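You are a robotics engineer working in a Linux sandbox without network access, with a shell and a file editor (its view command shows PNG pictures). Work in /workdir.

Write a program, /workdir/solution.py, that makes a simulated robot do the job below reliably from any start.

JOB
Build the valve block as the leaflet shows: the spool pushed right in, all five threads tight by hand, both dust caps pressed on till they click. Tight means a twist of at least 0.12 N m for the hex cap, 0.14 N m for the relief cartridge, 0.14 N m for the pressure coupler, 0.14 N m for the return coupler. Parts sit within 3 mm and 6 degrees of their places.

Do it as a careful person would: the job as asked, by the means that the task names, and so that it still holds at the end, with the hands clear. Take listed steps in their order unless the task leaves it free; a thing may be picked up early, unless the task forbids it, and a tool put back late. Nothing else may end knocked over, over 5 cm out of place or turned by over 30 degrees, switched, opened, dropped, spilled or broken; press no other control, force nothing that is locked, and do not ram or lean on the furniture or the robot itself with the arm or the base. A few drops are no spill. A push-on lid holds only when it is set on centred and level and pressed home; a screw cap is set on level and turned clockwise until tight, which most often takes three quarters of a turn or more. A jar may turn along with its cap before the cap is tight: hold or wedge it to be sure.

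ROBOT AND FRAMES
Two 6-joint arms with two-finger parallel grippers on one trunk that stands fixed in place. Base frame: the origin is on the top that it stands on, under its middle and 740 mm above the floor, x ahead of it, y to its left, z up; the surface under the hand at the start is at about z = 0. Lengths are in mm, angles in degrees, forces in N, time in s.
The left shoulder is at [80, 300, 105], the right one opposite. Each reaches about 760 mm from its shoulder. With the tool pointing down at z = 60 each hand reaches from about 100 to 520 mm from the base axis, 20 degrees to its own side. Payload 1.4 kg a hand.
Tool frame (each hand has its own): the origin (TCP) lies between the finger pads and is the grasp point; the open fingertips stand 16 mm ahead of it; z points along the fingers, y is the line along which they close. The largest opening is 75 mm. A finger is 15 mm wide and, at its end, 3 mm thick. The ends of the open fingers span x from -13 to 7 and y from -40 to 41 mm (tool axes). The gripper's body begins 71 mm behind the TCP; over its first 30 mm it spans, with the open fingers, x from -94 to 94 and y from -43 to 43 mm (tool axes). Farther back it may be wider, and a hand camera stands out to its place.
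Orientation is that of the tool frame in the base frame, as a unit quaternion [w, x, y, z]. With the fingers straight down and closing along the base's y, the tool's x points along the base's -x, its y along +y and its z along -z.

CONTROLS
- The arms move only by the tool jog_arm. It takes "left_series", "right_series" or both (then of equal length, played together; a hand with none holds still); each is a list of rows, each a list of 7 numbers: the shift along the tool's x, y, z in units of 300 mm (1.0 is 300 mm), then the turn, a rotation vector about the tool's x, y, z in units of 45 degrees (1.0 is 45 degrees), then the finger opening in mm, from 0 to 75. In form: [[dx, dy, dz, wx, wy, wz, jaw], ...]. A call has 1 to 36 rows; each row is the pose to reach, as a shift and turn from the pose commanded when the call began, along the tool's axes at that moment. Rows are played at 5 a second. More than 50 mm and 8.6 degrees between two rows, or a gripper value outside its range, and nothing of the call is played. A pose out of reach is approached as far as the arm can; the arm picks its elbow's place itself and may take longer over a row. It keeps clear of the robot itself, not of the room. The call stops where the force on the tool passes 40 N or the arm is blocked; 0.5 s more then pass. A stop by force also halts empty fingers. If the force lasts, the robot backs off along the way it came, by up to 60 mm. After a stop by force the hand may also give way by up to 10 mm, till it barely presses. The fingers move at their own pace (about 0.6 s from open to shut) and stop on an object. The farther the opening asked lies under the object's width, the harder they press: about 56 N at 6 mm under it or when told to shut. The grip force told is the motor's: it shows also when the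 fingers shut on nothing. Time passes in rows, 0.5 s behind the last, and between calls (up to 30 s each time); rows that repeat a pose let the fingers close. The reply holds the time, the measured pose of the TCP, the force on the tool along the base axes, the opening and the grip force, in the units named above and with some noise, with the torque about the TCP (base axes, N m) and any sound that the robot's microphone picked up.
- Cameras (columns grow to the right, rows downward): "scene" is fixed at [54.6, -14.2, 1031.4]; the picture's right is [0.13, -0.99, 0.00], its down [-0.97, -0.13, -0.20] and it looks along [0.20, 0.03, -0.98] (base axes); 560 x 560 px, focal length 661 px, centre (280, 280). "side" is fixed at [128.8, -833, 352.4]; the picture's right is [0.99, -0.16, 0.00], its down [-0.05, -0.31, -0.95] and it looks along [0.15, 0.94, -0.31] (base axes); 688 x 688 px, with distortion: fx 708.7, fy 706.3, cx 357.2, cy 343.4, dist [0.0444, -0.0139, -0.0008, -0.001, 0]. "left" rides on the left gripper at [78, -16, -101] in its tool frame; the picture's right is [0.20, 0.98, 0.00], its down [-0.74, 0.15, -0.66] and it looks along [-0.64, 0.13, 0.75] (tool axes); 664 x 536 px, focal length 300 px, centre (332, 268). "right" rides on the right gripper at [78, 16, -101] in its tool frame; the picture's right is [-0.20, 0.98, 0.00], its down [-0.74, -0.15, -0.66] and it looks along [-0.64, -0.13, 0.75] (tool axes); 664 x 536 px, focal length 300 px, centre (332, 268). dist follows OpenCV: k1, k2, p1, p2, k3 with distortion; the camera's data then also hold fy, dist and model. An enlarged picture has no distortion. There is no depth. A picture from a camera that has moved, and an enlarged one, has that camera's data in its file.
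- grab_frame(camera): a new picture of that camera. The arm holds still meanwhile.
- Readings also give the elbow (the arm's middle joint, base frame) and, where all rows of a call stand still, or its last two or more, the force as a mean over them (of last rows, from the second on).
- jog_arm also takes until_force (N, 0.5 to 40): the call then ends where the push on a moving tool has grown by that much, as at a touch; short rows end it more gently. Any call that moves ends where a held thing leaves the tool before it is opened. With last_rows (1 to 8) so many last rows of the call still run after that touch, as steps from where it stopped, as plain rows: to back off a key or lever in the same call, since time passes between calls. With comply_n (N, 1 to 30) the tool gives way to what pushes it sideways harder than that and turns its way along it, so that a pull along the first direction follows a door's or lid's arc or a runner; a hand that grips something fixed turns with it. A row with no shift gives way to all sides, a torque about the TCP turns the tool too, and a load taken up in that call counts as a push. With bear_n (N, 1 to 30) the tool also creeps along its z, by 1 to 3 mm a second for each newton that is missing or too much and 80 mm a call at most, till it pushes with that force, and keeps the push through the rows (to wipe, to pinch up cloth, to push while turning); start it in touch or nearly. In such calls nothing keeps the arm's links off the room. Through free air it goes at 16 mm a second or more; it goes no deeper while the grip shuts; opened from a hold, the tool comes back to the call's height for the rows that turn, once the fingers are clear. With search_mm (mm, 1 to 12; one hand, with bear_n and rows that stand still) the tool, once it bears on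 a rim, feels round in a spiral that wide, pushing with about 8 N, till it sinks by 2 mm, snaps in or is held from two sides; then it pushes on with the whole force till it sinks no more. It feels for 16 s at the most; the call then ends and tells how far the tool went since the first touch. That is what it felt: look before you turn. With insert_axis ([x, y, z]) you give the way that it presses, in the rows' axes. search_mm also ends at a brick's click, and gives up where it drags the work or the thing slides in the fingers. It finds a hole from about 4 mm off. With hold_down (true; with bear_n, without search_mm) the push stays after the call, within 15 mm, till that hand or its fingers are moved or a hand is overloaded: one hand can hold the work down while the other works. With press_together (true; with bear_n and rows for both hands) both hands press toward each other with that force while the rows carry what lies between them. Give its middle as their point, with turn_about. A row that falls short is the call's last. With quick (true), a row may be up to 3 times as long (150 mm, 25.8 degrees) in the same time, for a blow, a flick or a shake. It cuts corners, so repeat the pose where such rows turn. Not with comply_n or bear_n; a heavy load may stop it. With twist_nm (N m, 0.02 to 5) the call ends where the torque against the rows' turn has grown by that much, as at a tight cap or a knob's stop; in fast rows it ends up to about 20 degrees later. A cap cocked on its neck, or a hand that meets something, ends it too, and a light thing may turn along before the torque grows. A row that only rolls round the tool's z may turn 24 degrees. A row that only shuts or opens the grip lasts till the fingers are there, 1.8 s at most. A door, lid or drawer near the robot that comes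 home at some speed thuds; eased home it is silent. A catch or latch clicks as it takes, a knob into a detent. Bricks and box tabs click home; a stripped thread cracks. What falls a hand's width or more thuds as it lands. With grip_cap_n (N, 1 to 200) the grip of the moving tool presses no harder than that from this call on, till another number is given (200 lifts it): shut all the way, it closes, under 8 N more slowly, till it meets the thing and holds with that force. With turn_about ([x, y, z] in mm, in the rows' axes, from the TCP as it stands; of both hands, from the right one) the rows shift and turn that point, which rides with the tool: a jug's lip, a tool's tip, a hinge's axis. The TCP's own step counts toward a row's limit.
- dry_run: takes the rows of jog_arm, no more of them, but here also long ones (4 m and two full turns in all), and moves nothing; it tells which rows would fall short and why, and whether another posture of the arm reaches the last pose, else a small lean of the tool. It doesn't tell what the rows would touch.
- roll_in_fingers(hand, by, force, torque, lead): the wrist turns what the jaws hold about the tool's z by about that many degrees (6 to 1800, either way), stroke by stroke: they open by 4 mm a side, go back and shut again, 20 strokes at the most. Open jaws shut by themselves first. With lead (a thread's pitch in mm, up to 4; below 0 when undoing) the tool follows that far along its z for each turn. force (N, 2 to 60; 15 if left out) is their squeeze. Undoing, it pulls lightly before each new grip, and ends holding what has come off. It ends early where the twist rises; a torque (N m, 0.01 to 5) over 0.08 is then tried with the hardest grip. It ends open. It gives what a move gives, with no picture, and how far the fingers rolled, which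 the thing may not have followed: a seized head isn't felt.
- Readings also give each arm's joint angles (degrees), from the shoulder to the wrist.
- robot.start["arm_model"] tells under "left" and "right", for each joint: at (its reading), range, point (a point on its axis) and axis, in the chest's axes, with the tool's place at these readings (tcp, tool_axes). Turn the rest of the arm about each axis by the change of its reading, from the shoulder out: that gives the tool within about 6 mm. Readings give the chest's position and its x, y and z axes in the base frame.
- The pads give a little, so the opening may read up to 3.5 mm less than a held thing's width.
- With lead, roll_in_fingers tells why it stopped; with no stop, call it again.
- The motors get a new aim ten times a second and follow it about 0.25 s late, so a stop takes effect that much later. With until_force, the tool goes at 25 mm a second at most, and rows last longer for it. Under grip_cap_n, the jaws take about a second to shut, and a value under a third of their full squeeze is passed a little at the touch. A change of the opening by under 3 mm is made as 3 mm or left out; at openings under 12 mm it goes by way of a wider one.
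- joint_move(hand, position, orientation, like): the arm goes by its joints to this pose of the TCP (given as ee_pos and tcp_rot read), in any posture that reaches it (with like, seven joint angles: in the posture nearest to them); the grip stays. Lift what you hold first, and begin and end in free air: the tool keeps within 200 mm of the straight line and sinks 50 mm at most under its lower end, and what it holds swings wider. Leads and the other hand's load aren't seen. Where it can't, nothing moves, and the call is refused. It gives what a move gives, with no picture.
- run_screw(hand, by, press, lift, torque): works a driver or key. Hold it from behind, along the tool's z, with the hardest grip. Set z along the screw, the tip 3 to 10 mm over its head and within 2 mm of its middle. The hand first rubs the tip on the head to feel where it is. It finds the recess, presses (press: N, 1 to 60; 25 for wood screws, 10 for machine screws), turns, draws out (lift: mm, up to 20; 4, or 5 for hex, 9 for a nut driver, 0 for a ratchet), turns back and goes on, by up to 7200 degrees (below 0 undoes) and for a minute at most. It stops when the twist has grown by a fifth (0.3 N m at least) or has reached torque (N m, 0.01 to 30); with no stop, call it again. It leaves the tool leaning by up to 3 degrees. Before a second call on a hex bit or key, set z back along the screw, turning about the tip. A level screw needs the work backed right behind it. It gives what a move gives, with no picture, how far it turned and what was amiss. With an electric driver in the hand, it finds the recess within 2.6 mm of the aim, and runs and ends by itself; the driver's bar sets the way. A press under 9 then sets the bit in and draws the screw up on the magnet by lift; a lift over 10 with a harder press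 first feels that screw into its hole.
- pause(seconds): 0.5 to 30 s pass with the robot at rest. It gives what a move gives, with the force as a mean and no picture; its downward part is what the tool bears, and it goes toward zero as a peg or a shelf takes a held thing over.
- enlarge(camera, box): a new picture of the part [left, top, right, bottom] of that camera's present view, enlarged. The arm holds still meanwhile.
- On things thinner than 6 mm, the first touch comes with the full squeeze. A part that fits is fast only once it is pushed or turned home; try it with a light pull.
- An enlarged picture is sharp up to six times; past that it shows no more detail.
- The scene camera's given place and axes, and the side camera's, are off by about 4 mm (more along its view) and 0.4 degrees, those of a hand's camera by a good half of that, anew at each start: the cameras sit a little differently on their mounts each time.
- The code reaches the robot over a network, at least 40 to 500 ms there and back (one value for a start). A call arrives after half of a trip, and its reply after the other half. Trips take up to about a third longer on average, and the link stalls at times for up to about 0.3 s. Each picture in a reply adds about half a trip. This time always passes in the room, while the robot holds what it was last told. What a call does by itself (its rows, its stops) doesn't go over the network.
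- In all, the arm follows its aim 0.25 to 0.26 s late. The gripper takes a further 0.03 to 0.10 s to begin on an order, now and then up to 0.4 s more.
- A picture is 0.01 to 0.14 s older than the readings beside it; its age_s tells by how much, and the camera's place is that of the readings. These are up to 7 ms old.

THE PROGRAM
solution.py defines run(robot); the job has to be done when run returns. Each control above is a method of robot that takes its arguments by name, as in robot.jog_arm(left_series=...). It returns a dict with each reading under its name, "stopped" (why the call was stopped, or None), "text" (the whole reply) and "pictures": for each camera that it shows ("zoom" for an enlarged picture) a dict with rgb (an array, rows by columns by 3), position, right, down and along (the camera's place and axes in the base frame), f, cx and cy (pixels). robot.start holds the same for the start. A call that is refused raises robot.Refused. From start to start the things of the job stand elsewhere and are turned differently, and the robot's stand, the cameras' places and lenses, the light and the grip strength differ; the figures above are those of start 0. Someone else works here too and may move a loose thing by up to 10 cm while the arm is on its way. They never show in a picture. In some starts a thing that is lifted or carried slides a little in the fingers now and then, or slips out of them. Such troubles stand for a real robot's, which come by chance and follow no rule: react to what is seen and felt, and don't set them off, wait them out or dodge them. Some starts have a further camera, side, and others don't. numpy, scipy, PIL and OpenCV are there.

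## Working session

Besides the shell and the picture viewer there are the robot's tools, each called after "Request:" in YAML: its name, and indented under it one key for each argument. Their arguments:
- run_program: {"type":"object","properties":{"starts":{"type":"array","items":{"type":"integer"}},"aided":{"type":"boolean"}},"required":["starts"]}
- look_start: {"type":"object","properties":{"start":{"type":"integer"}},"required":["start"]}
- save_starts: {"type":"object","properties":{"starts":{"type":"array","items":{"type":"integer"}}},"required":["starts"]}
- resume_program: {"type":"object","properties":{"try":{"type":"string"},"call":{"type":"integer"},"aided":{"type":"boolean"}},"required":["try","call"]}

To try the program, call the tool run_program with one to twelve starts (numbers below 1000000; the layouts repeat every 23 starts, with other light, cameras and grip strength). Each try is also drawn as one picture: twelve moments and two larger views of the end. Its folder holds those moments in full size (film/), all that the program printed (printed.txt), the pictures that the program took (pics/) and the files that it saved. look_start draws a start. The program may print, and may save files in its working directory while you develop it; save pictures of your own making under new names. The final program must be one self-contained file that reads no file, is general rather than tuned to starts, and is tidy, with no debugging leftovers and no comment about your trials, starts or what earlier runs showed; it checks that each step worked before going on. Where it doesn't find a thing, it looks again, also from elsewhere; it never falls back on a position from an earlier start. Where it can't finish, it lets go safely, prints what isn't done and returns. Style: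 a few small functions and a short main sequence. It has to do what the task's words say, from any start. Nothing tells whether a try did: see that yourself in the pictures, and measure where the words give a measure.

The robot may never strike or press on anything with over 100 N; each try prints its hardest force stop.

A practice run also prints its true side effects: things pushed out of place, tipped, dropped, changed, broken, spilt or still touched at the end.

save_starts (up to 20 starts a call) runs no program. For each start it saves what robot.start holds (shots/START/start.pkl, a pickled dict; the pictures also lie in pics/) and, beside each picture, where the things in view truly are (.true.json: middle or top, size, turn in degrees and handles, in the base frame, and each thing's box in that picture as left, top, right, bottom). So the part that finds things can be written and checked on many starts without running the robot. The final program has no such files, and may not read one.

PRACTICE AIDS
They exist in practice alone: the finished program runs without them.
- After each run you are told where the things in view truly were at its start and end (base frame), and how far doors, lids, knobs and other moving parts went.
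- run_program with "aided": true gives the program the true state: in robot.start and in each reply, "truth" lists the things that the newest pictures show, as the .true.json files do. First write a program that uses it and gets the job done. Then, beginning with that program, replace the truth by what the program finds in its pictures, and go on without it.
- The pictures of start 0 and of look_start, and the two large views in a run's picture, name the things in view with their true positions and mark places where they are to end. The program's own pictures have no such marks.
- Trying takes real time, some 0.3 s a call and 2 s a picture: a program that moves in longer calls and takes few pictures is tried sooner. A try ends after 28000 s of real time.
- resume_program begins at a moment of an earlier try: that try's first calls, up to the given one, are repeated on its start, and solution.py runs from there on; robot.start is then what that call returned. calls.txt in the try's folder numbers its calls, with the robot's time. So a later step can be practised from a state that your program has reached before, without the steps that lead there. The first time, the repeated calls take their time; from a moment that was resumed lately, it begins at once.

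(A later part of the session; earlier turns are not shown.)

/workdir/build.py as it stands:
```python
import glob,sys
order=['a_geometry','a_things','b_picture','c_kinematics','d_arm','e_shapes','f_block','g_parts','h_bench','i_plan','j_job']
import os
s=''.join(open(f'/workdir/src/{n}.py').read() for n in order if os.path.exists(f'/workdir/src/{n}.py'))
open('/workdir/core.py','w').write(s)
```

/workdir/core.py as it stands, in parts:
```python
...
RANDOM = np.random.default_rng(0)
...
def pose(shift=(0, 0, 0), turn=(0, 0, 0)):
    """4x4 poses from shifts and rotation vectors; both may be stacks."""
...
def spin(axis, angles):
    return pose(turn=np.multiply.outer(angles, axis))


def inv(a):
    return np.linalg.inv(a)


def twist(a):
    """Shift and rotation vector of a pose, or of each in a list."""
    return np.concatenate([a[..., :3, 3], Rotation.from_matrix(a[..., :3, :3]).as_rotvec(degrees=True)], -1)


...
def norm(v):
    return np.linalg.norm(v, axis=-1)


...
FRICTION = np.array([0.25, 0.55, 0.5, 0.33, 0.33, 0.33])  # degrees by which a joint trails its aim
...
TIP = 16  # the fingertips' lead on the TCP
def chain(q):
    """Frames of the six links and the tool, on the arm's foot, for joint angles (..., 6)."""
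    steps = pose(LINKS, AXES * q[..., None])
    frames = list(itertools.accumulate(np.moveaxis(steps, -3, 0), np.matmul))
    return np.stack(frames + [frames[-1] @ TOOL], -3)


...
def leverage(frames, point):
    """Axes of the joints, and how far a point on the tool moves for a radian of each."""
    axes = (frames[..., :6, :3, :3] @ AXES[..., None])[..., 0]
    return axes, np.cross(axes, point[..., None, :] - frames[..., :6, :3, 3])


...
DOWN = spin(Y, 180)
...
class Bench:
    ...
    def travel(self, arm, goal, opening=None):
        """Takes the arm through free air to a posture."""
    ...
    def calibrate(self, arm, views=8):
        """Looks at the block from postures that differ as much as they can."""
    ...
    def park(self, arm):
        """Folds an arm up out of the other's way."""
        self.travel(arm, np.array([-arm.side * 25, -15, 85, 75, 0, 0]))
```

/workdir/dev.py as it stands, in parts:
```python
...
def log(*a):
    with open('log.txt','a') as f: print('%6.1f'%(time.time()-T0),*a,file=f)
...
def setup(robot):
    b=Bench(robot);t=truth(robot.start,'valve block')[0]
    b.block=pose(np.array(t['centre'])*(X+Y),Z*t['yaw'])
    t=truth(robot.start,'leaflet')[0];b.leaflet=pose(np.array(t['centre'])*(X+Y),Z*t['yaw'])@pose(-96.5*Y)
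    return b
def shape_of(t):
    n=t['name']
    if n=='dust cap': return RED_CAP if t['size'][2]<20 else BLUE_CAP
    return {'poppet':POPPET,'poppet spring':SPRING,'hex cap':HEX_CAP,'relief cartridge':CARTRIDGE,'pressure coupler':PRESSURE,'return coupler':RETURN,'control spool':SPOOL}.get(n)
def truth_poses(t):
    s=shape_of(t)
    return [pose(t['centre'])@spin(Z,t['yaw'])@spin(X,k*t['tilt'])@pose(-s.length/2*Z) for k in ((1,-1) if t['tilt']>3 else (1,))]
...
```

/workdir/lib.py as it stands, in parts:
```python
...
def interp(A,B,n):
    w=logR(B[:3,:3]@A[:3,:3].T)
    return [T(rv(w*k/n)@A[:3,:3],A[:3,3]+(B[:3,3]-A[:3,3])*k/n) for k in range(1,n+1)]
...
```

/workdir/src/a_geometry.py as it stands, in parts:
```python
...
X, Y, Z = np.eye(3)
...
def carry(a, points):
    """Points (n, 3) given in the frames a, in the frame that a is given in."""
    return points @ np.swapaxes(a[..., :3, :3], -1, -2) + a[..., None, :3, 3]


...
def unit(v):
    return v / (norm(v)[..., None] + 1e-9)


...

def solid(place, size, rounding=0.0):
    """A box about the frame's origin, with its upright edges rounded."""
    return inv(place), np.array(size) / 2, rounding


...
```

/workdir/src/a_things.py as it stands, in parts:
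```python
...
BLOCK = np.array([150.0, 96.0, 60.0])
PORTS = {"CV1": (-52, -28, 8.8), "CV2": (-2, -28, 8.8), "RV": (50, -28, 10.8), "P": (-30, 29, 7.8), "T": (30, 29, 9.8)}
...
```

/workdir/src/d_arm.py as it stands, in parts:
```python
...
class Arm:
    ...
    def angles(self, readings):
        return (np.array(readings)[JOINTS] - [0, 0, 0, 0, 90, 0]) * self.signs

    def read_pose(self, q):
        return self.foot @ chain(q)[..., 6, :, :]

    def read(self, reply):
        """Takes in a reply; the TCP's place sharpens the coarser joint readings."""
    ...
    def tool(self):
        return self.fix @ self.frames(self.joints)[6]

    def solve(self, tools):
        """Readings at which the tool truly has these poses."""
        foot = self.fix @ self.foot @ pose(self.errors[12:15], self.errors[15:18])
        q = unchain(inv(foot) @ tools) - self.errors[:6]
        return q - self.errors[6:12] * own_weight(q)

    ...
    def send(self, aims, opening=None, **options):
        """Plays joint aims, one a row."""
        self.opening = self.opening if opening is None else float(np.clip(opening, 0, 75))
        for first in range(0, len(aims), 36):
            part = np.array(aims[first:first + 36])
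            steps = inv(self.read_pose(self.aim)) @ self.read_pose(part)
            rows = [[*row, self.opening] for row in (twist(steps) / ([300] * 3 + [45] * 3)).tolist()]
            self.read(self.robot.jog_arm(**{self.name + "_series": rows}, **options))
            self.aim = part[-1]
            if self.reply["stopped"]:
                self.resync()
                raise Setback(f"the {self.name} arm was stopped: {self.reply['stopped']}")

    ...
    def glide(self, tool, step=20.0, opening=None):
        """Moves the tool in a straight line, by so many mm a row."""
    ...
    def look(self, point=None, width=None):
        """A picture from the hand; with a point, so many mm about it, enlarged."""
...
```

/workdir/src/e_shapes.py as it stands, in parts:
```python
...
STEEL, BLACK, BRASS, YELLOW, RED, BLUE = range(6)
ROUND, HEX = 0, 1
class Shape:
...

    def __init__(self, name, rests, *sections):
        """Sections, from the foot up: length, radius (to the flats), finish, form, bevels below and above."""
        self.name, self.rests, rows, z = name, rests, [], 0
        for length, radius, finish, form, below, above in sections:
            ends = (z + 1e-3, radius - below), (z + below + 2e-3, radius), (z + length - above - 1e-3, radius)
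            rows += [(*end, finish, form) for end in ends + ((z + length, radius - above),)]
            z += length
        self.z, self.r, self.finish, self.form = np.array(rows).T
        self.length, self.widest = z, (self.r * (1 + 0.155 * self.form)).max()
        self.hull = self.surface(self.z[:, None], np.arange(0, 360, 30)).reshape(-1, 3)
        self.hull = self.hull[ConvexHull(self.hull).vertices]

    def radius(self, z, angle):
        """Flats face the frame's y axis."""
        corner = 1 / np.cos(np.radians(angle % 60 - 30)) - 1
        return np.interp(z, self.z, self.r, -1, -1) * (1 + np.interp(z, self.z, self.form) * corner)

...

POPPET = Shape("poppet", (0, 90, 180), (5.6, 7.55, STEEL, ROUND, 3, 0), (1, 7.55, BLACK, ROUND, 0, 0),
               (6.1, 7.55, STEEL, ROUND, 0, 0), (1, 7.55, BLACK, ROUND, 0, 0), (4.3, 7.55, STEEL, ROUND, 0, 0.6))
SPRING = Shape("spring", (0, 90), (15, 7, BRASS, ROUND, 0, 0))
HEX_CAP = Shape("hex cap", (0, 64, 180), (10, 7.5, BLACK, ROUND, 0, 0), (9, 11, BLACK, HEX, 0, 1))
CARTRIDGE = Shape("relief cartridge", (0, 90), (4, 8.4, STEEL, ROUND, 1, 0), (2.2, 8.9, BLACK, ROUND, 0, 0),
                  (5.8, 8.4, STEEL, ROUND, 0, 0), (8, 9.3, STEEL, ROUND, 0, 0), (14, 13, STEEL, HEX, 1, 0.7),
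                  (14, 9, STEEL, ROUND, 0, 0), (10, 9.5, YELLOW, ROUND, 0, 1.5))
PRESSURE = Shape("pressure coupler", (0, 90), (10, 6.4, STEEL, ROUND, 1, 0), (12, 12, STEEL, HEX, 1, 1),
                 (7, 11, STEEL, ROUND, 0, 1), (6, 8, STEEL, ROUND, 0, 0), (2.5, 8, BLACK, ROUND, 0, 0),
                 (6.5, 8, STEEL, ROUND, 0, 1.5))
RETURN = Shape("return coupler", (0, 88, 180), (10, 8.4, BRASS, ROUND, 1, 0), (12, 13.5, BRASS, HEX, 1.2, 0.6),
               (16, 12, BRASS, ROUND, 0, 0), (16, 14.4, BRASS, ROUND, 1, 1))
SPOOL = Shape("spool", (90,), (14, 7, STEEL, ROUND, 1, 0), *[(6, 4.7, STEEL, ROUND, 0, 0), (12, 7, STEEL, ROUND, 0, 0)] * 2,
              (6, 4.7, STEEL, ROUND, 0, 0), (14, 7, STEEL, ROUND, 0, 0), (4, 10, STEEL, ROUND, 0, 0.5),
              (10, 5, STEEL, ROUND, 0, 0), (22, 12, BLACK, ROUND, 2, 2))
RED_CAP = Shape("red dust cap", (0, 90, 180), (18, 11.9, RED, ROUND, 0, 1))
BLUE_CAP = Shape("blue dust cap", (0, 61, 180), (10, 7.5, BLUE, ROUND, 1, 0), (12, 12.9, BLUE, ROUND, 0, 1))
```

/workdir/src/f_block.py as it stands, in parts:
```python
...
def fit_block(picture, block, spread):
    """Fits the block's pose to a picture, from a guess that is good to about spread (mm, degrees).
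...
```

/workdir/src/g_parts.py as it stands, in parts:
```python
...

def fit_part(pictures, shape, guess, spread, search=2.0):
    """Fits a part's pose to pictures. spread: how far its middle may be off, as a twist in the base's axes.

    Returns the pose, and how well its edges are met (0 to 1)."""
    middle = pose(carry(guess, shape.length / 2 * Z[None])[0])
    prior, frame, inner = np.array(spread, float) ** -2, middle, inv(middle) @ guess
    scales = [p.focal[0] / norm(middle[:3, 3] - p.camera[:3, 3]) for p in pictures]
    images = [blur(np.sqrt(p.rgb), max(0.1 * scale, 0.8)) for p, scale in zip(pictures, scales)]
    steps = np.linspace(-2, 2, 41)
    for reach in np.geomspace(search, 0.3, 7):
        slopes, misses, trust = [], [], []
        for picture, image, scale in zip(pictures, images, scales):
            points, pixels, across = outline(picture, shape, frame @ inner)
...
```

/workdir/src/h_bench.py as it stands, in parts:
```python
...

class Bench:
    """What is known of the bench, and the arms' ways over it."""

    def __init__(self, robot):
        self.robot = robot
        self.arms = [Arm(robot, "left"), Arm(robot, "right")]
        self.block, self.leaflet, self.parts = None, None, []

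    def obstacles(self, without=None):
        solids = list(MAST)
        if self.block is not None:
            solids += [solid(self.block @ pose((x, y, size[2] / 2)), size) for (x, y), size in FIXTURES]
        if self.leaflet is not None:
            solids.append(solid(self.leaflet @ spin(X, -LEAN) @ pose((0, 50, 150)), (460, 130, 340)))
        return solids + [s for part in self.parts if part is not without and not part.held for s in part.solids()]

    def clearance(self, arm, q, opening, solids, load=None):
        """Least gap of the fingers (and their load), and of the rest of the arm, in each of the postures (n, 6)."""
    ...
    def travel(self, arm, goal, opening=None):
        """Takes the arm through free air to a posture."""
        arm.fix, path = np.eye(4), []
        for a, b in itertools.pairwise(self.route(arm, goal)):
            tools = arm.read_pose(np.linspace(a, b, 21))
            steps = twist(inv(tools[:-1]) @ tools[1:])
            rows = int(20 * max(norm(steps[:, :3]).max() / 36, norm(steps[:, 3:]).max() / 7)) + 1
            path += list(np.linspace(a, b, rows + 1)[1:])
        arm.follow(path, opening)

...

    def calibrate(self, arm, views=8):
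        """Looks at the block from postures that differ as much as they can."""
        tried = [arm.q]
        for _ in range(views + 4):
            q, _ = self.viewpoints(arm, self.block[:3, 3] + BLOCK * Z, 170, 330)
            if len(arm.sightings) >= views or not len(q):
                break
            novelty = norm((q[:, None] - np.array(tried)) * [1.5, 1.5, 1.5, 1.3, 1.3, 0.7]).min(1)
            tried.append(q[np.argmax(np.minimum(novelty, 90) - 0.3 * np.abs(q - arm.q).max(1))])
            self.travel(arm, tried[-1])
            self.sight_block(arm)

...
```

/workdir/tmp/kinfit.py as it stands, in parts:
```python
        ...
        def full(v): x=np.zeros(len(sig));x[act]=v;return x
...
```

View /workdir/tmp/m1.png

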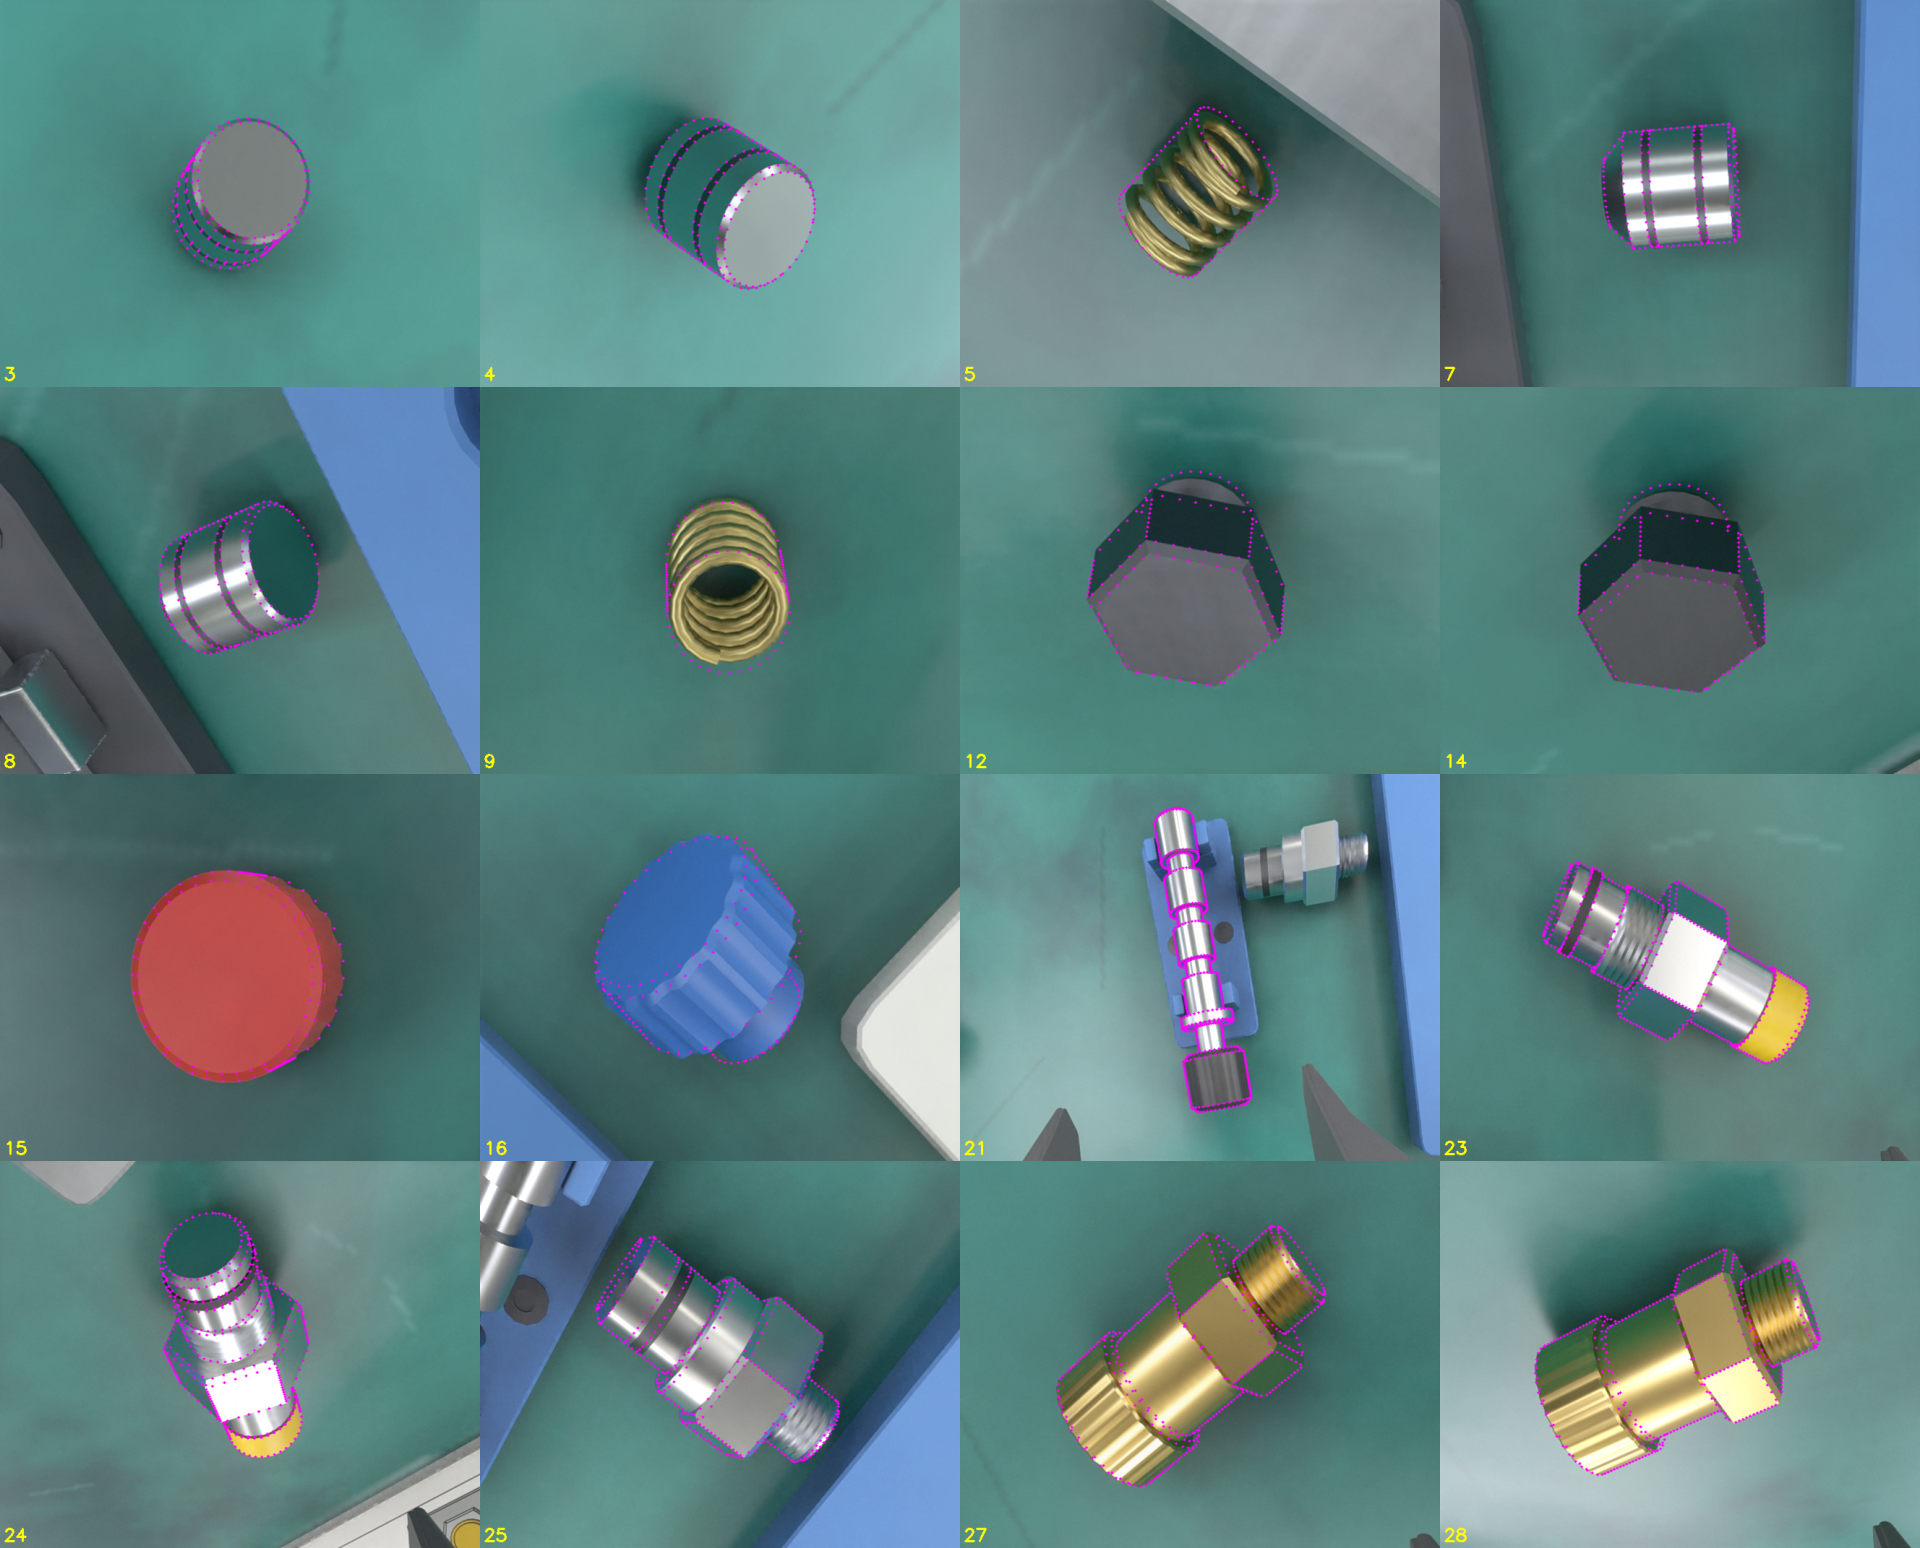

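```bash
cd /workdir; python3 - <<'E'
s=open('/workdir/src/d_arm.py').read()
s=s.replace('''        for first in range(0, len(aims), 36):
''','''        ends = np.vstack([self.aim, aims])
        steps = twist(inv(self.read_pose(ends[:-1])) @ self.read_pose(ends[1:]))
        splits = np.maximum(norm(steps[:, :3]) / 45, norm(steps[:, 3:]) / 8).astype(int) + 1
        aims = np.vstack([np.linspace(a, b, n + 1)[1:] for a, b, n in zip(ends, aims, splits)])
        for first in range(0, len(aims), 36):
''').replace("part = np.array(aims[first:first + 36])","part = aims[first:first + 36]")
open('/workdir/src/d_arm.py','w').write(s)
E
python3 build.py
cat > solution.py <<'E'
import sys; sys.path.insert(0,'/workdir')
from dev import *
def run(robot):
    b=setup(robot);out=[]
    a=b.arms[0];b.park(b.arms[1]);b.calibrate(a,6)
    top=(b.block@[-10,0,60,1])[:3]
    def rec(tag): out.append((tag,a.aim.copy(),a.q.copy(),a.angles(a.reply['left_joint angles']),np.r_[a.reply['left_force'],a.reply['left_ft_torque']],a.tool(),a.reply['time']))
    T=[pose(top+Z*60)@spin(Z,y)@DOWN for y in range(0,360,10)];q=a.solve(np.array(T));k=np.nanargmin(np.abs(q[:,5]-45));T=T[k]
    b.travel(a,q[k],0)
    for st,n in ((.1,16),(-.1,28),(.25,12),(-.25,10)):
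        for i in range(n): a.send([a.aim+st*np.array([1,-1,1,1,1,1])]);rec('step')
    q0=a.solve(T)
    for i in range(8):
        a.send([q0+RANDOM.normal(0,2,6)*[1,.3,.3,1,1,1]]);a.send([q0+FRICTION*m for m in (2,2,-1.7,-1.7,1.4,1.4,-1.15,-1.15,.9,.9,-.6,-.6,0)]);rec('dither')
    a.glide(pose(-Z*40)@T);rec('press')
    try:
        for d in list(range(42,70,2))+list(range(66,40,-4)):
            a.send([a.solve(pose(-Z*d)@T)]*3);rec('press')
    except Setback as e: log(e)
    a.glide(T)
    pickle.dump((out,a.foot),open('out.pkl','wb'))
E
```

```text
(no output)
```

Request:
run_program:
  starts: [0,20]
  aided: true

```text
start 0: the program ran to its end; ended at 140 s after 121 calls; force stops 0; side effects: none; picture: runs/009_start0/film.png
truly, at the start (base frame, mm): poppet middle [389.0, 129.0, 9.0], turned -5.0 degrees; poppet spring middle [403.0, 54.0, 8.0], turned 37.0 degrees; poppet middle [198.0, -43.0, 9.0], turned -176.0 degrees; poppet spring middle [195.0, 34.0, 7.0], turned 87.0 degrees; control spool middle [225.0, -218.0, 23.0], turned 180.0 degrees; hex cap middle [325.0, 252.0, 18.0], turned -90.0 degrees; hex cap middle [380.0, 198.0, 10.0], turned 44.0 degrees; relief cartridge middle [140.0, 18.0, 13.0], turned 26.0 degrees; pressure coupler middle [280.0, -345.0, 12.0], turned 114.0 degrees; return coupler middle [409.0, -194.0, 14.0], turned -2.0 degrees; dust cap middle [174.0, 306.0, 9.0], turned 26.0 degrees; dust cap middle [222.0, 357.0, 11.0], turned 74.0 degrees; valve block middle [275.0, 30.0, 34.0], turned -90.0 degrees; leaflet middle [597.0, 7.0, 133.0], turned -72.0 degrees; seal box middle [703.0, 445.0, 30.0], turned -100.0 degrees; carton middle [695.0, -480.0, 55.0], turned -89.0 degrees
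truly, at the end (base frame, mm): poppet middle [389.0, 129.0, 9.0], turned -5.0 degrees; poppet spring middle [403.0, 54.0, 8.0], turned 37.0 degrees; poppet middle [198.0, -43.0, 9.0], turned -176.0 degrees; poppet spring middle [195.0, 34.0, 7.0], turned 87.0 degrees; control spool middle [225.0, -218.0, 23.0], turned 180.0 degrees; hex cap middle [325.0, 252.0, 18.0], turned -90.0 degrees; hex cap middle [380.0, 198.0, 10.0], turned 44.0 degrees; relief cartridge middle [140.0, 18.0, 13.0], turned 26.0 degrees; pressure coupler middle [280.0, -345.0, 12.0], turned 114.0 degrees; return coupler middle [409.0, -194.0, 14.0], turned -2.0 degrees; dust cap middle [174.0, 306.0, 9.0], turned 26.0 degrees; dust cap middle [222.0, 357.0, 11.0], turned 74.0 degrees; valve block middle [275.0, 30.0, 34.0], turned -90.0 degrees; leaflet middle [597.0, 7.0, 133.0], turned -72.0 degrees

start 20: the program ran to its end; ended at 153 s after 121 calls; force stops 0; side effects: none; picture: runs/009_start20/film.png
truly, at the start (base frame, mm): poppet middle [166.0, 503.0, 9.0], turned 133.0 degrees; poppet spring middle [192.0, 157.0, 7.0], turned -100.0 degrees; poppet middle [237.0, 248.0, 7.0], turned 2.0 degrees; poppet spring middle [390.0, 118.0, 8.0], turned -150.0 degrees; control spool middle [225.0, -118.0, 23.0], turned 180.0 degrees; hex cap middle [404.0, 279.0, 10.0], turned -102.0 degrees; hex cap middle [421.0, 200.0, 10.0], turned 156.0 degrees; relief cartridge middle [394.0, 25.0, 13.0], turned 64.0 degrees; pressure coupler middle [268.0, -89.0, 12.0], turned -95.0 degrees; return coupler middle [65.0, -105.0, 14.0], turned 51.0 degrees; dust cap middle [142.0, 292.0, 9.0], turned -18.0 degrees; dust cap middle [258.0, 405.0, 12.0], turned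 75.0 degrees; valve block middle [275.0, 130.0, 34.0], turned -90.0 degrees; leaflet middle [583.0, 158.0, 133.0], turned -86.0 degrees; carton middle [695.0, -380.0, 55.0], turned -89.0 degrees; seal box middle [703.0, 545.0, 30.0], turned -100.0 degrees
truly, at the end (base frame, mm): poppet middle [166.0, 503.0, 9.0], turned 133.0 degrees; poppet spring middle [192.0, 157.0, 7.0], turned -100.0 degrees; poppet middle [237.0, 248.0, 7.0], turned 2.0 degrees; poppet spring middle [390.0, 118.0, 8.0], turned -150.0 degrees; control spool middle [225.0, -118.0, 23.0], turned 180.0 degrees; hex cap middle [404.0, 279.0, 10.0], turned -102.0 degrees; hex cap middle [421.0, 200.0, 10.0], turned 156.0 degrees; relief cartridge middle [394.0, 25.0, 13.0], turned 64.0 degrees; pressure coupler middle [268.0, -89.0, 12.0], turned -95.0 degrees; return coupler middle [65.0, -105.0, 14.0], turned 51.0 degrees; dust cap middle [142.0, 292.0, 9.0], turned -18.0 degrees; dust cap middle [258.0, 405.0, 12.0], turned 75.0 degrees; valve block middle [275.0, 130.0, 34.0], turned -90.0 degrees; leaflet middle [583.0, 158.0, 133.0], turned -86.0 degrees
```

```bash
cd /workdir; cat > tmp/v5.py <<'E'
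import sys; sys.path.insert(0,'/workdir')
from dev import *
for st in (0,20):
    out,foot=pickle.load(open(f'runs/009_start{st}/out.pkl','rb'))
    S=[o for o in out if o[0]=='step'];lead=np.array([(o[1]-o[2])*[1,-1,1,1,1,1] for o in S])
    if st==0:
      for j in range(6): print(j,' '.join('%d'%round(100*v) for v in lead[:,j]))
    else:
      for j in range(6): print(j,' '.join('%d'%round(100*v) for v in lead[:,j]))
    D=np.array([o[1]-o[2] for o in out if o[0]=='dither']);print('dither',D.mean(0),D.std(0))
    for o in [o for o in out if o[0]=='press'][::2]:
        fr=foot@chain(o[2]);ax,mv=leverage(fr,fr[6,:3,3]);tau=mv@o[4][:3]/1000+ax@o[4][3:]
        print(o[1]-o[2],-tau,o[4][:3],o[5][:3,3])
E
python3 tmp/v5.py
```

```text
0 32 40 32 41 15 26 38 37 31 38 37 47 41 40 28 39 29 16 5 1 10 0 0 -9 -18 -17 -19 -21 -33 -41 -28 -36 -14 -24 -30 -32 -48 -28 -32 -39 -32 -41 -11 -23 -4 8 14 31 33 37 34 40 32 28 34 35 8 -1 -17 -21 -34 -30 -23 -38 -27 -41
1 -42 -32 -21 -11 -1 8 18 28 38 47 58 68 44 59 69 75 65 58 46 37 25 13 5 -2 -12 -13 -23 -32 -43 -41 -42 -40 -40 -45 -40 -36 -22 -27 -33 -41 -32 -12 -20 -31 -8 18 43 63 82 68 72 55 64 98 73 86 53 26 4 -26 -37 -40 -64 -53 -47 -37
2 -29 -20 -15 -5 0 -2 6 7 18 22 17 27 -10 7 16 20 10 4 -5 -14 -20 -28 -41 -31 -14 -12 -21 -25 -33 -23 -30 -34 -26 -32 -19 -9 -3 -9 -14 -20 -21 14 -4 -14 10 29 25 33 50 37 34 2 30 58 32 48 29 -2 -17 -43 3 -16 -35 -34 -35 -10
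3 4 14 30 39 24 42 50 40 51 55 31 41 50 21 31 31 21 8 -3 -11 -9 -18 -10 -27 -30 -39 -38 -41 -21 -19 -26 -39 -11 -21 -34 -19 -30 11 9 -6 -17 -32 10 0 22 12 28 32 13 41 17 33 34 11 25 -20 -17 -20 -42 -13 -34 -31 -20 -42 -22 -30
4 36 37 45 56 9 19 27 28 36 48 48 58 46 46 27 47 37 18 9 6 -3 -13 -13 -24 -24 -35 -34 -33 -42 -43 -54 -66 -22 -31 -43 -52 -60 -24 -33 -44 -52 -63 -13 -32 -9 7 12 27 42 38 52 47 43 38 32 44 10 -3 -27 -23 -39 -54 -39 -65 -37 -63
5 -12 -2 8 19 27 38 38 38 38 47 58 68 58 68 48 58 48 38 28 18 28 18 8 -2 -12 -12 -12 -22 -22 -32 -32 -42 -12 -22 -33 -32 -42 -32 -32 -42 -42 -52 -22 -32 -16 8 23 38 43 48 43 48 43 48 43 49 34 -2 -17 -11 -27 -32 -27 -41 -27 -42
dither [ 0.   -0.14 -0.03  0.07 -0.06 -0.  ] [0.06 0.13 0.22 0.23 0.08 0.12]
[ 0.07  0.47  0.85 -0.6  -0.1  -0.3 ] [ 0.23  0.41  0.37  0.01 -0.06 -0.02] [-0.2 -0.7  1.4] [276.06  40.27  82.4 ]
[-0.03  0.16  0.75 -0.51 -0.03 -0.03] [-0.24  0.25  0.37  0.12  0.2  -0.1 ] [ 1.3 -0.2  0.9] [276.6   39.59  80.05]
[-0.05  0.3   0.52 -0.49 -0.02 -0.04] [-0.64  0.48  0.24 -0.15  0.3  -0.03] [1.3 1.3 1.6] [276.13  40.31  75.98]
[-0.01  0.4   1.26 -1.33  0.06  0.06] [-0.2   1.19  0.99 -0.01  0.18 -0.06] [ 1.1 -0.3  3.9] [276.08  40.15  75.87]
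[-0.03  0.67  1.79 -2.    0.06  0.05] [-0.04  2.67  3.05  0.84  0.36 -0.19] [ 3.6 -3.8  8.2] [276.07  40.2   75.76]
[-0.05  1.35  1.76 -2.14  0.16  0.04] [ 0.38  3.19  2.96  0.38  0.18 -0.07] [ 1.3 -3.2  9.9] [276.18  40.53  75.7 ]
[-0.03  1.77  2.16 -2.72  0.15  0.04] [ 0.48  3.4   2.97  0.23  0.12 -0.05] [ 0.7 -2.9 10.6] [275.82  40.39  75.89]
[ 0.15  2.26  2.33 -3.08  0.46  0.13] [ 0.16  4.07  3.22 -0.07  0.38 -0.09] [ 1.  -1.7 12.9] [275.69  40.54  75.7 ]
[ 0.18  2.02  1.32 -1.82  0.46  0.14] [-0.06  2.53  1.27 -0.7   0.28  0.08] [-1.1  1.4  8.1] [275.63  40.45  75.87]
[ 0.08  1.52  0.24 -0.48  0.47  0.15] [-0.33  0.94  0.01 -0.66  0.23  0.05] [-0.9  2.5  3. ] [275.6   40.51  76.12]
[ 0.06  0.84 -0.78  0.23  0.48  0.07] [-0.07 -0.18 -0.89 -0.7  -0.03  0.14] [-2.   2.4 -0.4] [274.27  42.37  75.92]
0 3 1 9 20 30 40 -3 4 14 23 33 1 9 -4 -3 0 -13 -13 -10 -20 -25 -40 -30 -6 -13 -27 -36 -21 -31 -19 -18 -24 -23 -18 -17 -11 -19 -19 -29 -19 -29 -37 -46 -10 -8 11 -6 20 -3 24 25 18 26 44 16 12 -14 -18 -6 -27 -25 -9 -19 -19 -14 -7
1 -31 -12 -9 6 10 20 28 37 44 38 25 19 28 27 36 29 20 15 -1 -4 -14 -22 -23 -35 -45 -33 -43 -35 -43 -41 -32 -15 1 -15 -22 -32 -31 -25 -35 -42 -27 -22 -9 -19 2 25 43 58 63 37 42 48 73 47 42 60 35 7 -17 -8 -20 -32 -40 -32 -53 -33
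2 -29 -15 -10 3 10 20 27 30 40 0 -7 -8 0 -22 -10 -9 -18 -25 -35 -40 -50 -50 -31 -37 -47 -38 -48 -20 -28 -32 -31 -41 -20 -28 -36 -44 -52 -31 -41 -49 -38 -30 -23 -26 -7 3 19 34 37 -18 2 10 25 3 12 31 5 -20 -45 -29 -34 -48 -59 -39 -65 -56
3 -28 -25 -7 1 13 22 -2 9 7 20 30 33 50 28 19 33 24 13 17 -2 -11 -20 -32 -20 -29 -39 -48 -52 -49 -51 -41 -33 -47 19 5 -3 -11 -24 -33 -20 -32 -40 -50 -14 13 30 18 44 27 51 62 50 36 62 52 33 7 -1 -15 -25 -46 -8 -32 -58 -11 -27
4 -24 -12 -2 8 18 28 -11 5 16 26 37 17 28 10 20 28 20 10 8 -12 -19 -32 -42 -14 -26 -34 -45 -32 -42 -23 -34 -40 -51 -23 -35 -42 -23 -33 -42 -33 -42 -54 -59 -32 -6 17 4 28 12 36 42 29 32 56 22 26 2 -13 -6 -34 -27 -23 -44 -42 -38 -34
5 -3 -4 6 16 26 36 17 27 37 47 57 36 36 26 26 26 16 6 7 -13 -24 -34 -43 -33 -43 -53 -63 -23 -34 -23 -33 -33 -44 -53 -52 -43 -23 -23 -33 -43 -53 -53 -64 -4 12 37 -9 16 11 37 52 16 42 57 22 26 1 -13 -9 -34 -58 -14 -20 -44 -59 -14
dither [ 0.07 -0.13 -0.09  0.08 -0.06 -0.03] [0.09 0.14 0.21 0.11 0.07 0.15]
[-0.06  0.32  0.38 -0.15 -0.22  0.4 ] [ 0.04  0.42  0.23 -0.19 -0.05  0.09] [-0.7  0.1  1.8] [274.75 139.52  78.52]
[ 0.12  0.02  0.44 -0.24  0.19  0.06] [ 0.14  0.37  0.49  0.1  -0.05  0.02] [ 0.  -0.8  1.5] [275.51 138.8   77.91]
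[ 0.12  0.14  0.57 -0.53  0.18  0.04] [ 0.22  0.74  0.91  0.12 -0.06  0.03] [ 0.  -1.2  3. ] [275.21 139.2   75.09]
[ 0.19  0.42  1.18 -1.27  0.18  0.12] [ 0.2   1.41  2.06  0.49  0.06 -0.06] [ 1.7 -2.4  5.8] [275.23 139.11  74.94]
[ 0.2   0.83  1.66 -1.96  0.27  0.11] [ 0.35  2.3   2.7   0.27  0.13 -0.06] [ 0.8 -2.3  9.4] [275.25 139.44  74.86]
[ 0.28  1.22  2.14 -2.6   0.37  0.19] [ 0.14  3.05  3.57  0.29  0.35 -0.1 ] [ 1.8 -2.2 12.7] [275.38 139.56  74.7 ]
[ 0.32  1.76  2.45 -3.11  0.4   0.27] [ 0.45  3.63  4.    0.12  0.24 -0.05] [ 0.6 -2.7 15.2] [275.13 139.52  74.39]
[ 0.42  2.3   2.76 -3.63  0.59  0.26] [ 0.35  4.16  4.12 -0.28  0.41 -0.07] [-0.2 -1.4 17.6] [275.07 139.58  74.16]
[ 0.38  1.95  1.8  -2.36  0.57  0.29] [ 0.38  2.85  2.34 -0.53  0.14  0.06] [-2.  -0.2 11.8] [275.05 139.6   74.42]
[ 0.4   1.54  0.47 -0.64  0.58  0.32] [-0.03  1.37  0.57 -0.74  0.16  0.09] [-2.1  1.7  5.8] [275.05 139.58  74.82]
[ 0.36  0.63 -0.36  0.29  0.56  0.25] [-0.18 -0.27 -1.45 -1.04  0.05  0.14] [-3.1  3.3 -0.8] [274.54 140.09  75.36]
```

```bash
cd /workdir; python3 - <<'E'
s=open('/workdir/src/g_parts.py').read()
s=s.replace('''def fit_part(pictures, shape, guess, spread, search=2.0):
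    """Fits a part's pose to pictures. spread: how far its middle may be off, as a twist in the base's axes.
''','''def fit_part(pictures, shape, guess, spread, axes=np.eye(4), search=2.0):
    """Fits a part's pose to pictures. spread: how far its middle may be off, as a twist in these axes.
''').replace("middle = pose(carry(guess, shape.length / 2 * Z[None])[0])","middle = pose(shape.middle(guess), twist(axes)[3:])")
open('/workdir/src/g_parts.py','w').write(s)
s=open('/workdir/src/e_shapes.py').read()
s=s.replace('''    def __init__(self, name, rests, *sections):
        """Sections, from the foot up: length, radius (to the flats), finish, form, bevels below and above."""
        self.name, self.rests, rows, z = name, rests, [], 0
''','''    def __init__(self, name, rests, waist, *sections):
        """rests: the tilts at which it can lie. waist: how low the fingertips come on it.

        Sections, from the foot up: length, radius (to the flats), finish, form, bevels below and above."""
        self.name, self.rests, self.waist, rows, z = name, rests, waist, [], 0
''').replace('''        self.hull = self.surface''','''        self.girth, self.flats = 2 * self.radius(waist + 5, 30), np.interp(waist + 5, self.z, self.form) > 0.5
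        self.hull = self.surface''').replace('''    def radius(self''','''    def middle(self, place):
        return place[..., :3, 3] + place[..., :3, 2] * self.length / 2

    def radius(self''')
for a,b in (('"poppet", (0, 90, 180),',8),('"spring", (0, 90),',6),('"hex cap", (0, 64, 180),',11),('"relief cartridge", (0, 90),',43),('"pressure coupler", (0, 90),',31.5),('"return coupler", (0, 88, 180),',40),('"spool", (90,),',87),('"red dust cap", (0, 90, 180),',7),('"blue dust cap", (0, 61, 180),',12)):
    s=s.replace(a,a+f' {b},')
s=s.replace("(10, 7.5, BLACK, ROUND, 0, 0), (9, 11, BLACK, HEX, 0, 1)","(9, 7.4, BLACK, ROUND, 1, 0), (10, 11, BLACK, HEX, 1, 1)")
open('/workdir/src/e_shapes.py','w').write(s)
s=open('/workdir/src/a_geometry.py').read()
s=s.replace('''def solid(''','''def align(a, b):
    """The pose a, moved onto b's origin and swung the shortest way onto its z axis."""
    cross = np.cross(a[:3, 2], b[:3, 2])
    swing = unit(cross) * np.degrees(np.arctan2(norm(cross), a[:3, 2] @ b[:3, 2]))
    return pose(b[:3, 3], swing) @ pose(-a[:3, 3]) @ a


def solid(''')
open('/workdir/src/a_geometry.py','w').write(s)
s=open('/workdir/src/a_things.py').read()
s=s.replace('''RINGS =''','''BORE = pose((75, 0, 38), Y * 90)  # the mouth of the spool's bore, z outward
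RINGS =''')
open('/workdir/src/a_things.py','w').write(s)
E
cat > src/i_plan.py <<'E'
# ---------------------------------------------------------------- choosing grasps

PITCHES = np.array([0, *(side * p for p in (15, 30, 40, 45, 50, 55, 60, 70, 80, 90) for side in (1, -1))])
LIFT = pose(45 * Z)
PLAY = 12  # the fingers come at a part this much wider than it is


def grasps(shape):
    """The tool's pose on a part for each pitch: 0 is along its axis; above 0 the camera is toward its top."""
    turned = spin(Y, PITCHES) @ DOWN
    corners = carry(turned, np.array([[6.5, 0, TIP], [-6, 0, TIP]]))
    reach = np.where(np.abs(PITCHES) < 20, 6.2, min(shape.widest - 2.5, 7))
    beyond = np.where(PITCHES < 0, corners[..., 0].max(1) - reach, corners[..., 0].min(1) + reach)
    return pose(np.c_[-beyond, 0 * beyond, shape.waist - corners[..., 2].min(1)]) @ turned


def rolls(shape, place):
    """Turns about a part's axis at which it can be taken: on its flats, or else starting from level."""
    level = np.degrees(np.arctan2(place[2, 1], place[2, 0]))
    return spin(Z, np.arange(0, 360, 60) if shape.flats else level + np.arange(0, 360, 15))


def strain(bench, arm, tools, opening, without, away=LIFT):
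    """How awkward these poses of the tool, and the way up from them, are; infinite where they can't be had."""
    flat = tools.reshape(-1, 4, 4)
    q = arm.solve(np.array([flat, away @ flat]))
    leeway = arm.leeway(q).min(0)
    cost, able = np.full(len(flat), np.inf), leeway > 3
    if able.any():
        gaps = bench.clearance(arm, q[:, able].reshape(-1, 6), opening, bench.obstacles(without))
        fingers, body = np.reshape(gaps, (2, 2, -1)).min(1)
        tight = 6 * np.maximum(5 - fingers, 0) + 1.5 * np.maximum(20 - body, 0) + np.maximum(15 - leeway[able], 0)
        cost[able] = np.where((fingers > 0.8) & (body > 5), tight, np.inf)
    return cost.reshape(tools.shape[:-2])


def pick_costs(bench, arm, part, place):
    """For each pitch, the best tool pose to take a part at that place, and its cost."""
    tools = place @ rolls(part.shape, place) @ grasps(part.shape)[:, None]
    cost = strain(bench, arm, tools, part.shape.girth + PLAY, [part]) + 60 * np.abs(tools[..., 2, 1])
    return tools[np.arange(len(tools)), cost.argmin(1)], cost.min(1)


def put_costs(bench, arm, part, goal, away=LIFT):
    """For each pitch, the best tool pose to set a part at a goal, turned as it may be, and its cost."""
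    tools = goal @ spin(Z, np.arange(0, 360, 10)) @ grasps(part.shape)[:, None]
    cost = strain(bench, arm, tools, part.shape.girth + 8, [part, part.host], away) + 60 * np.abs(tools[..., 2, 1])
    cost = cost + 0.03 * np.abs(arm.solve(tools)[..., 5]).clip(0, 999, where=np.isfinite(cost), out=0 * cost.clip(0, 1))
    return tools[np.arange(len(tools)), cost.argmin(1)], cost.min(1) + 0.4 * np.abs(PITCHES) + 15 * (PITCHES < -20)


E
python3 - <<'E'
s=open('/workdir/src/h_bench.py').read()
s=s.replace("def obstacles(self, without=None)","def obstacles(self, without=())").replace("if part is not without and not part.held for s in part.solids()]","if part not in without and not part.held for s in part.solids()]")
s=s.replace('''class Bench:''','''class Part:
    """A part as it was last seen; host is the part that it is to go on, if any."""

    def __init__(self, shape, place):
        self.shape, self.place, self.held, self.host = shape, place, False, None

    def middle(self):
        return self.shape.middle(self.place)

    def solids(self):
        radius, length = self.shape.widest, self.shape.length
        return [solid(self.place @ pose(length / 2 * Z), (2 * radius, 2 * radius, length), radius)]


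class Bench:''')
s=s.replace("        arm.fix, path = np.eye(4), []\n","        path = []\n")
s=s.replace('''    def calibrate(self''','''    def register(self, arm, point):
        """Corrects what is left of the arm's error near a point on the block, as it stands now."""
        seen, _, met = fit_block(arm.look(self.block[:3, 3] + BLOCK * Z, 190), self.block, (2, 0.7))
        if met > 0.4:
            arm.fix = pose(point - carry(seen @ inv(self.block), point[None])[0]) @ arm.fix
        return met

    def calibrate(self''')
open('/workdir/src/h_bench.py','w').write(s)
s=open('/workdir/src/i_plan.py').read()
s=s.replace("    cost = cost + 0.03 * np.abs(arm.solve(tools)[..., 5]).clip(0, 999, where=np.isfinite(cost), out=0 * cost.clip(0, 1))\n","    cost += 0.03 * np.nan_to_num(np.abs(arm.solve(tools)[..., 5]))\n")
open('/workdir/src/i_plan.py','w').write(s)
E
python3 build.py
cat >> dev.py <<'E'
class Fake:
    def __init__(s,n):
        s.start=pickle.load(open(f'/workdir/shots/{n}/start.pkl','rb'))
        import json,glob
        tr={}
        for f in sorted(glob.glob(f'/workdir/shots/{n}/pics/*.true.json')):
            for t in [v for v in json.load(open(f)).values() if isinstance(v,list)][0]: tr[(t['name'],tuple(t['centre']))]=t
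        s.start['truth']=list(tr.values())
    def joint_move(s,**k): return s.start
def add_parts(b,things):
    for t in things:
        if shape_of(t): p=Part(shape_of(t),truth_poses(t)[0]);p.truth=t;b.parts.append(p)
def port(b,n): return b.block@pose((*PORTS[n][:2],60))
E
cat > tmp/v6.py <<'E'
import sys; sys.path.insert(0,'/workdir')
from dev import *
for n in range(23):
    b=setup(Fake(n));add_parts(b,b.robot.start['truth']);t0=time.time();line=[]
    for a in b.arms: a.q=a.joints=np.array([-a.side * 25, -15, 85, 75, 0, 0.])
    for p in b.parts:
        s=p.shape
        goal={POPPET:port(b,'CV1')@pose(-5*Z),SPRING:port(b,'CV1')@pose(-3*Z),HEX_CAP:port(b,'CV2')@pose(-5*Z),CARTRIDGE:port(b,'RV')@pose(-14*Z),PRESSURE:port(b,'P')@pose(-4*Z),RETURN:port(b,'T')@pose(-4*Z),SPOOL:b.block@BORE@pose(-70*Z),RED_CAP:port(b,'P')@pose(19*Z),BLUE_CAP:port(b,'T')@pose(34*Z)}[s]
        res=[]
        puts=[put_costs(b,a,p,goal)[1] for a in b.arms]
        for place in truth_poses(p.truth):
            c=np.array([pick_costs(b,a,p,place)[1]+put for a,put in zip(b.arms,puts)]);i,k=np.unravel_index(c.argmin(),c.shape)
            res.append('LR'[i]+'%d:%d'%(PITCHES[k],c[i,k]) if np.isfinite(c[i,k]) else '--')
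        line.append(s.name[:4]+' '+'/'.join(res))
    print(n,round(time.time()-t0,1),' | '.join(line))
E
python3 tmp/v6.py
```

```text
0 4.6 popp L0:15 | spri L0:17 | popp L0:17 | spri --/R45:63 | spoo --/R55:23 | hex  L-15:27 | hex  L-15:6 | reli R60:27/L45:20 | pres R-70:52/R45:21 | retu R45:20/L45:20 | red  L15:10 | blue L-15:8
1 3.5 popp L0:15 | spri L0:15 | popp L0:15 | spri L0:15 | spoo --/R55:23 | hex  L-15:6 | hex  R-15:6 | reli R60:28/R60:28 | pres L50:22/R50:32 | retu R70:36/R70:35 | red  L15:10 | blue L-15:8
2 4.6 popp L0:15 | spri L0:14 | popp L0:14 | spri L-30:61 | spoo --/R45:19 | hex  L0:4 | hex  L0:16 | reli L70:42/R60:50 | pres L50:22/R50:32 | retu R70:54/L55:24 | red  L15:9 | blue L30:15
3 4.8 popp L0:15 | spri L0:15 | popp L-15:18 | spri --/R60:73 | spoo --/R55:23 | hex  L-15:6 | hex  L-15:6 | reli L70:89/L70:30 | pres R55:39/-- | retu R55:24/R70:39 | red  L-15:6 | blue L30:31
4 6.3 popp L0:14 | spri L0:14 | popp L0:14 | spri L-15:18 | spoo --/R70:35 | hex  L30:24 | hex  --/L-70:102 | reli L45:44/R60:33 | pres --/L60:44 | retu R60:46/L60:36 | red  L-15:6 | blue L-15:6
5 6.7 popp L-15:18 | spri L-15:18 | popp L-15:18 | spri L-15:18 | spoo --/R-60:45 | hex  L-15:6 | hex  L-15:6 | reli R45:20/-- | pres --/-- | retu L45:21/-- | red  L15:14 | blue L30:19
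6 4.6 popp R-15:38 | spri R0:28 | popp R-15:38 | spri R-15:18 | spoo --/R-80:52 | hex  R0:24 | hex  R0:24 | reli R70:53/-- | pres --/R55:25 | retu R-70:45/R60:38 | red  R-15:6 | blue R-15:6
7 5.7 popp L-15:20 | spri L-15:18 | popp L-15:18 | spri L-15:18 | spoo --/R-60:45 | hex  L-15:27 | hex  R-15:6 | reli --/R55:24 | pres --/-- | retu R60:46/L60:34 | red  R-15:6 | blue L30:21
8 5.5 popp L-15:18 | spri L-15:18 | popp L-15:18 | spri R-15:18 | spoo --/R-60:45 | hex  L-15:6 | hex  R0:13 | reli L55:33/R80:96 | pres R-70:62/L40:38 | retu --/-- | red  L-15:7 | blue L30:19
9 6.0 popp L0:20 | spri R-15:18 | popp L-15:18 | spri L-15:18 | spoo --/R-60:45 | hex  L-15:6 | hex  R-15:6 | reli R45:51/-- | pres L45:21/-- | retu R45:20/-- | red  L15:14 | blue L30:19
10 5.2 popp --/-- | spri -- | popp L0:15 | spri L15:21 | spoo --/R55:23 | hex  L-15:27 | hex  L-15:6 | reli L70:39/R45:20 | pres R45:21/-- | retu R-55:39/R60:43 | red  L15:16 | blue L-15:8
11 5.7 popp L-15:18 | spri L-15:18 | popp L-15:18 | spri R-15:18 | spoo --/R-60:45 | hex  L-15:6 | hex  R0:4 | reli L60:47/R70:40 | pres R55:25/R-80:78 | retu R55:24/L50:22 | red  L-15:7 | blue L30:24
12 5.6 popp L0:15 | spri L0:15 | popp L0:17 | spri L0:15 | spoo --/R55:23 | hex  L-15:6 | hex  L0:7 | reli R60:81/-- | pres R45:22/L40:40 | retu L45:20/R55:24 | red  L-15:6 | blue L-15:8
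13 6.5 popp L0:15 | spri L0:15 | popp L0:15 | spri L0:15 | spoo --/R55:23 | hex  L-15:6 | hex  L-15:6 | reli --/R50:45 | pres R55:24/L45:20 | retu R50:22/L50:22 | red  L15:34 | blue L-15:9
14 5.5 popp L0:14 | spri L0:14 | popp L0:14 | spri L0:15 | spoo --/R45:19 | hex  L0:4 | hex  L0:4 | reli --/R45:23 | pres R-80:71/R60:49 | retu L45:52/R-70:73 | red  L15:16 | blue L-15:6
15 3.7 popp R30:29 | spri R-30:39 | popp L-30:39 | spri L-30:39 | spoo --/-- | hex  R-30:27 | hex  R-30:27 | reli R55:35/-- | pres --/-- | retu --/L60:35 | red  L30:25 | blue L-40:31
16 3.6 popp L0:17 | spri L0:17 | popp L0:17 | spri L0:17 | spoo --/R45:18 | hex  L0:3 | hex  L0:3 | reli R70:69/L80:76 | pres --/R-60:39 | retu R50:23/L60:49 | red  L-15:6 | blue L-15:6
17 3.1 popp R-15:18 | spri L0:15 | spri L0:15 | spoo --/R55:23 | hex  L-15:6 | hex  L-15:6 | reli R-80:67/R55:60 | pres L50:22/R60:53 | retu R80:96/L55:24 | red  L15:10 | blue L-15:8
18 4.1 popp -- | spri R15:34 | popp R15:30 | spri R0:14 | spoo --/R-80:49 | hex  L30:18 | hex  R-15:7 | reli --/L45:32 | pres --/R45:65 | retu --/R70:33 | red  R0:9 | blue R-40:31
19 4.8 popp L15:52 | spri L0:14 | popp L0:14 | spri L0:15 | spoo --/R70:35 | hex  L0:3 | hex  L0:3 | reli R70:70/-- | pres --/-- | retu --/L55:38 | red  -- | blue L-15:6
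20 3.8 popp L0:14 | spri L50:49/-- | popp --/L50:53 | spri L0:14 | spoo --/R45:18 | hex  L0:3 | hex  L0:3 | reli R80:106/R70:30 | pres --/-- | retu R45:21/L60:78 | red  L30:45 | blue L-90:113/L15:13
21 4.5 popp L0:16 | spri L0:16 | popp L0:16 | spri R-30:51/R15:42 | spoo --/R70:59 | hex  L-15:6 | hex  L-15:6 | reli --/-- | pres --/L70:52 | retu R70:35/L55:43 | red  L15:10
22 3.7 popp L0:14 | spri L0:14 | popp L0:14 | spri L0:14 | spoo --/R45:19 | hex  L0:4 | hex  L0:4 | reli L45:20/R60:29 | pres --/R55:43 | retu --/L60:29 | red  L30:44 | blue L30:21
```

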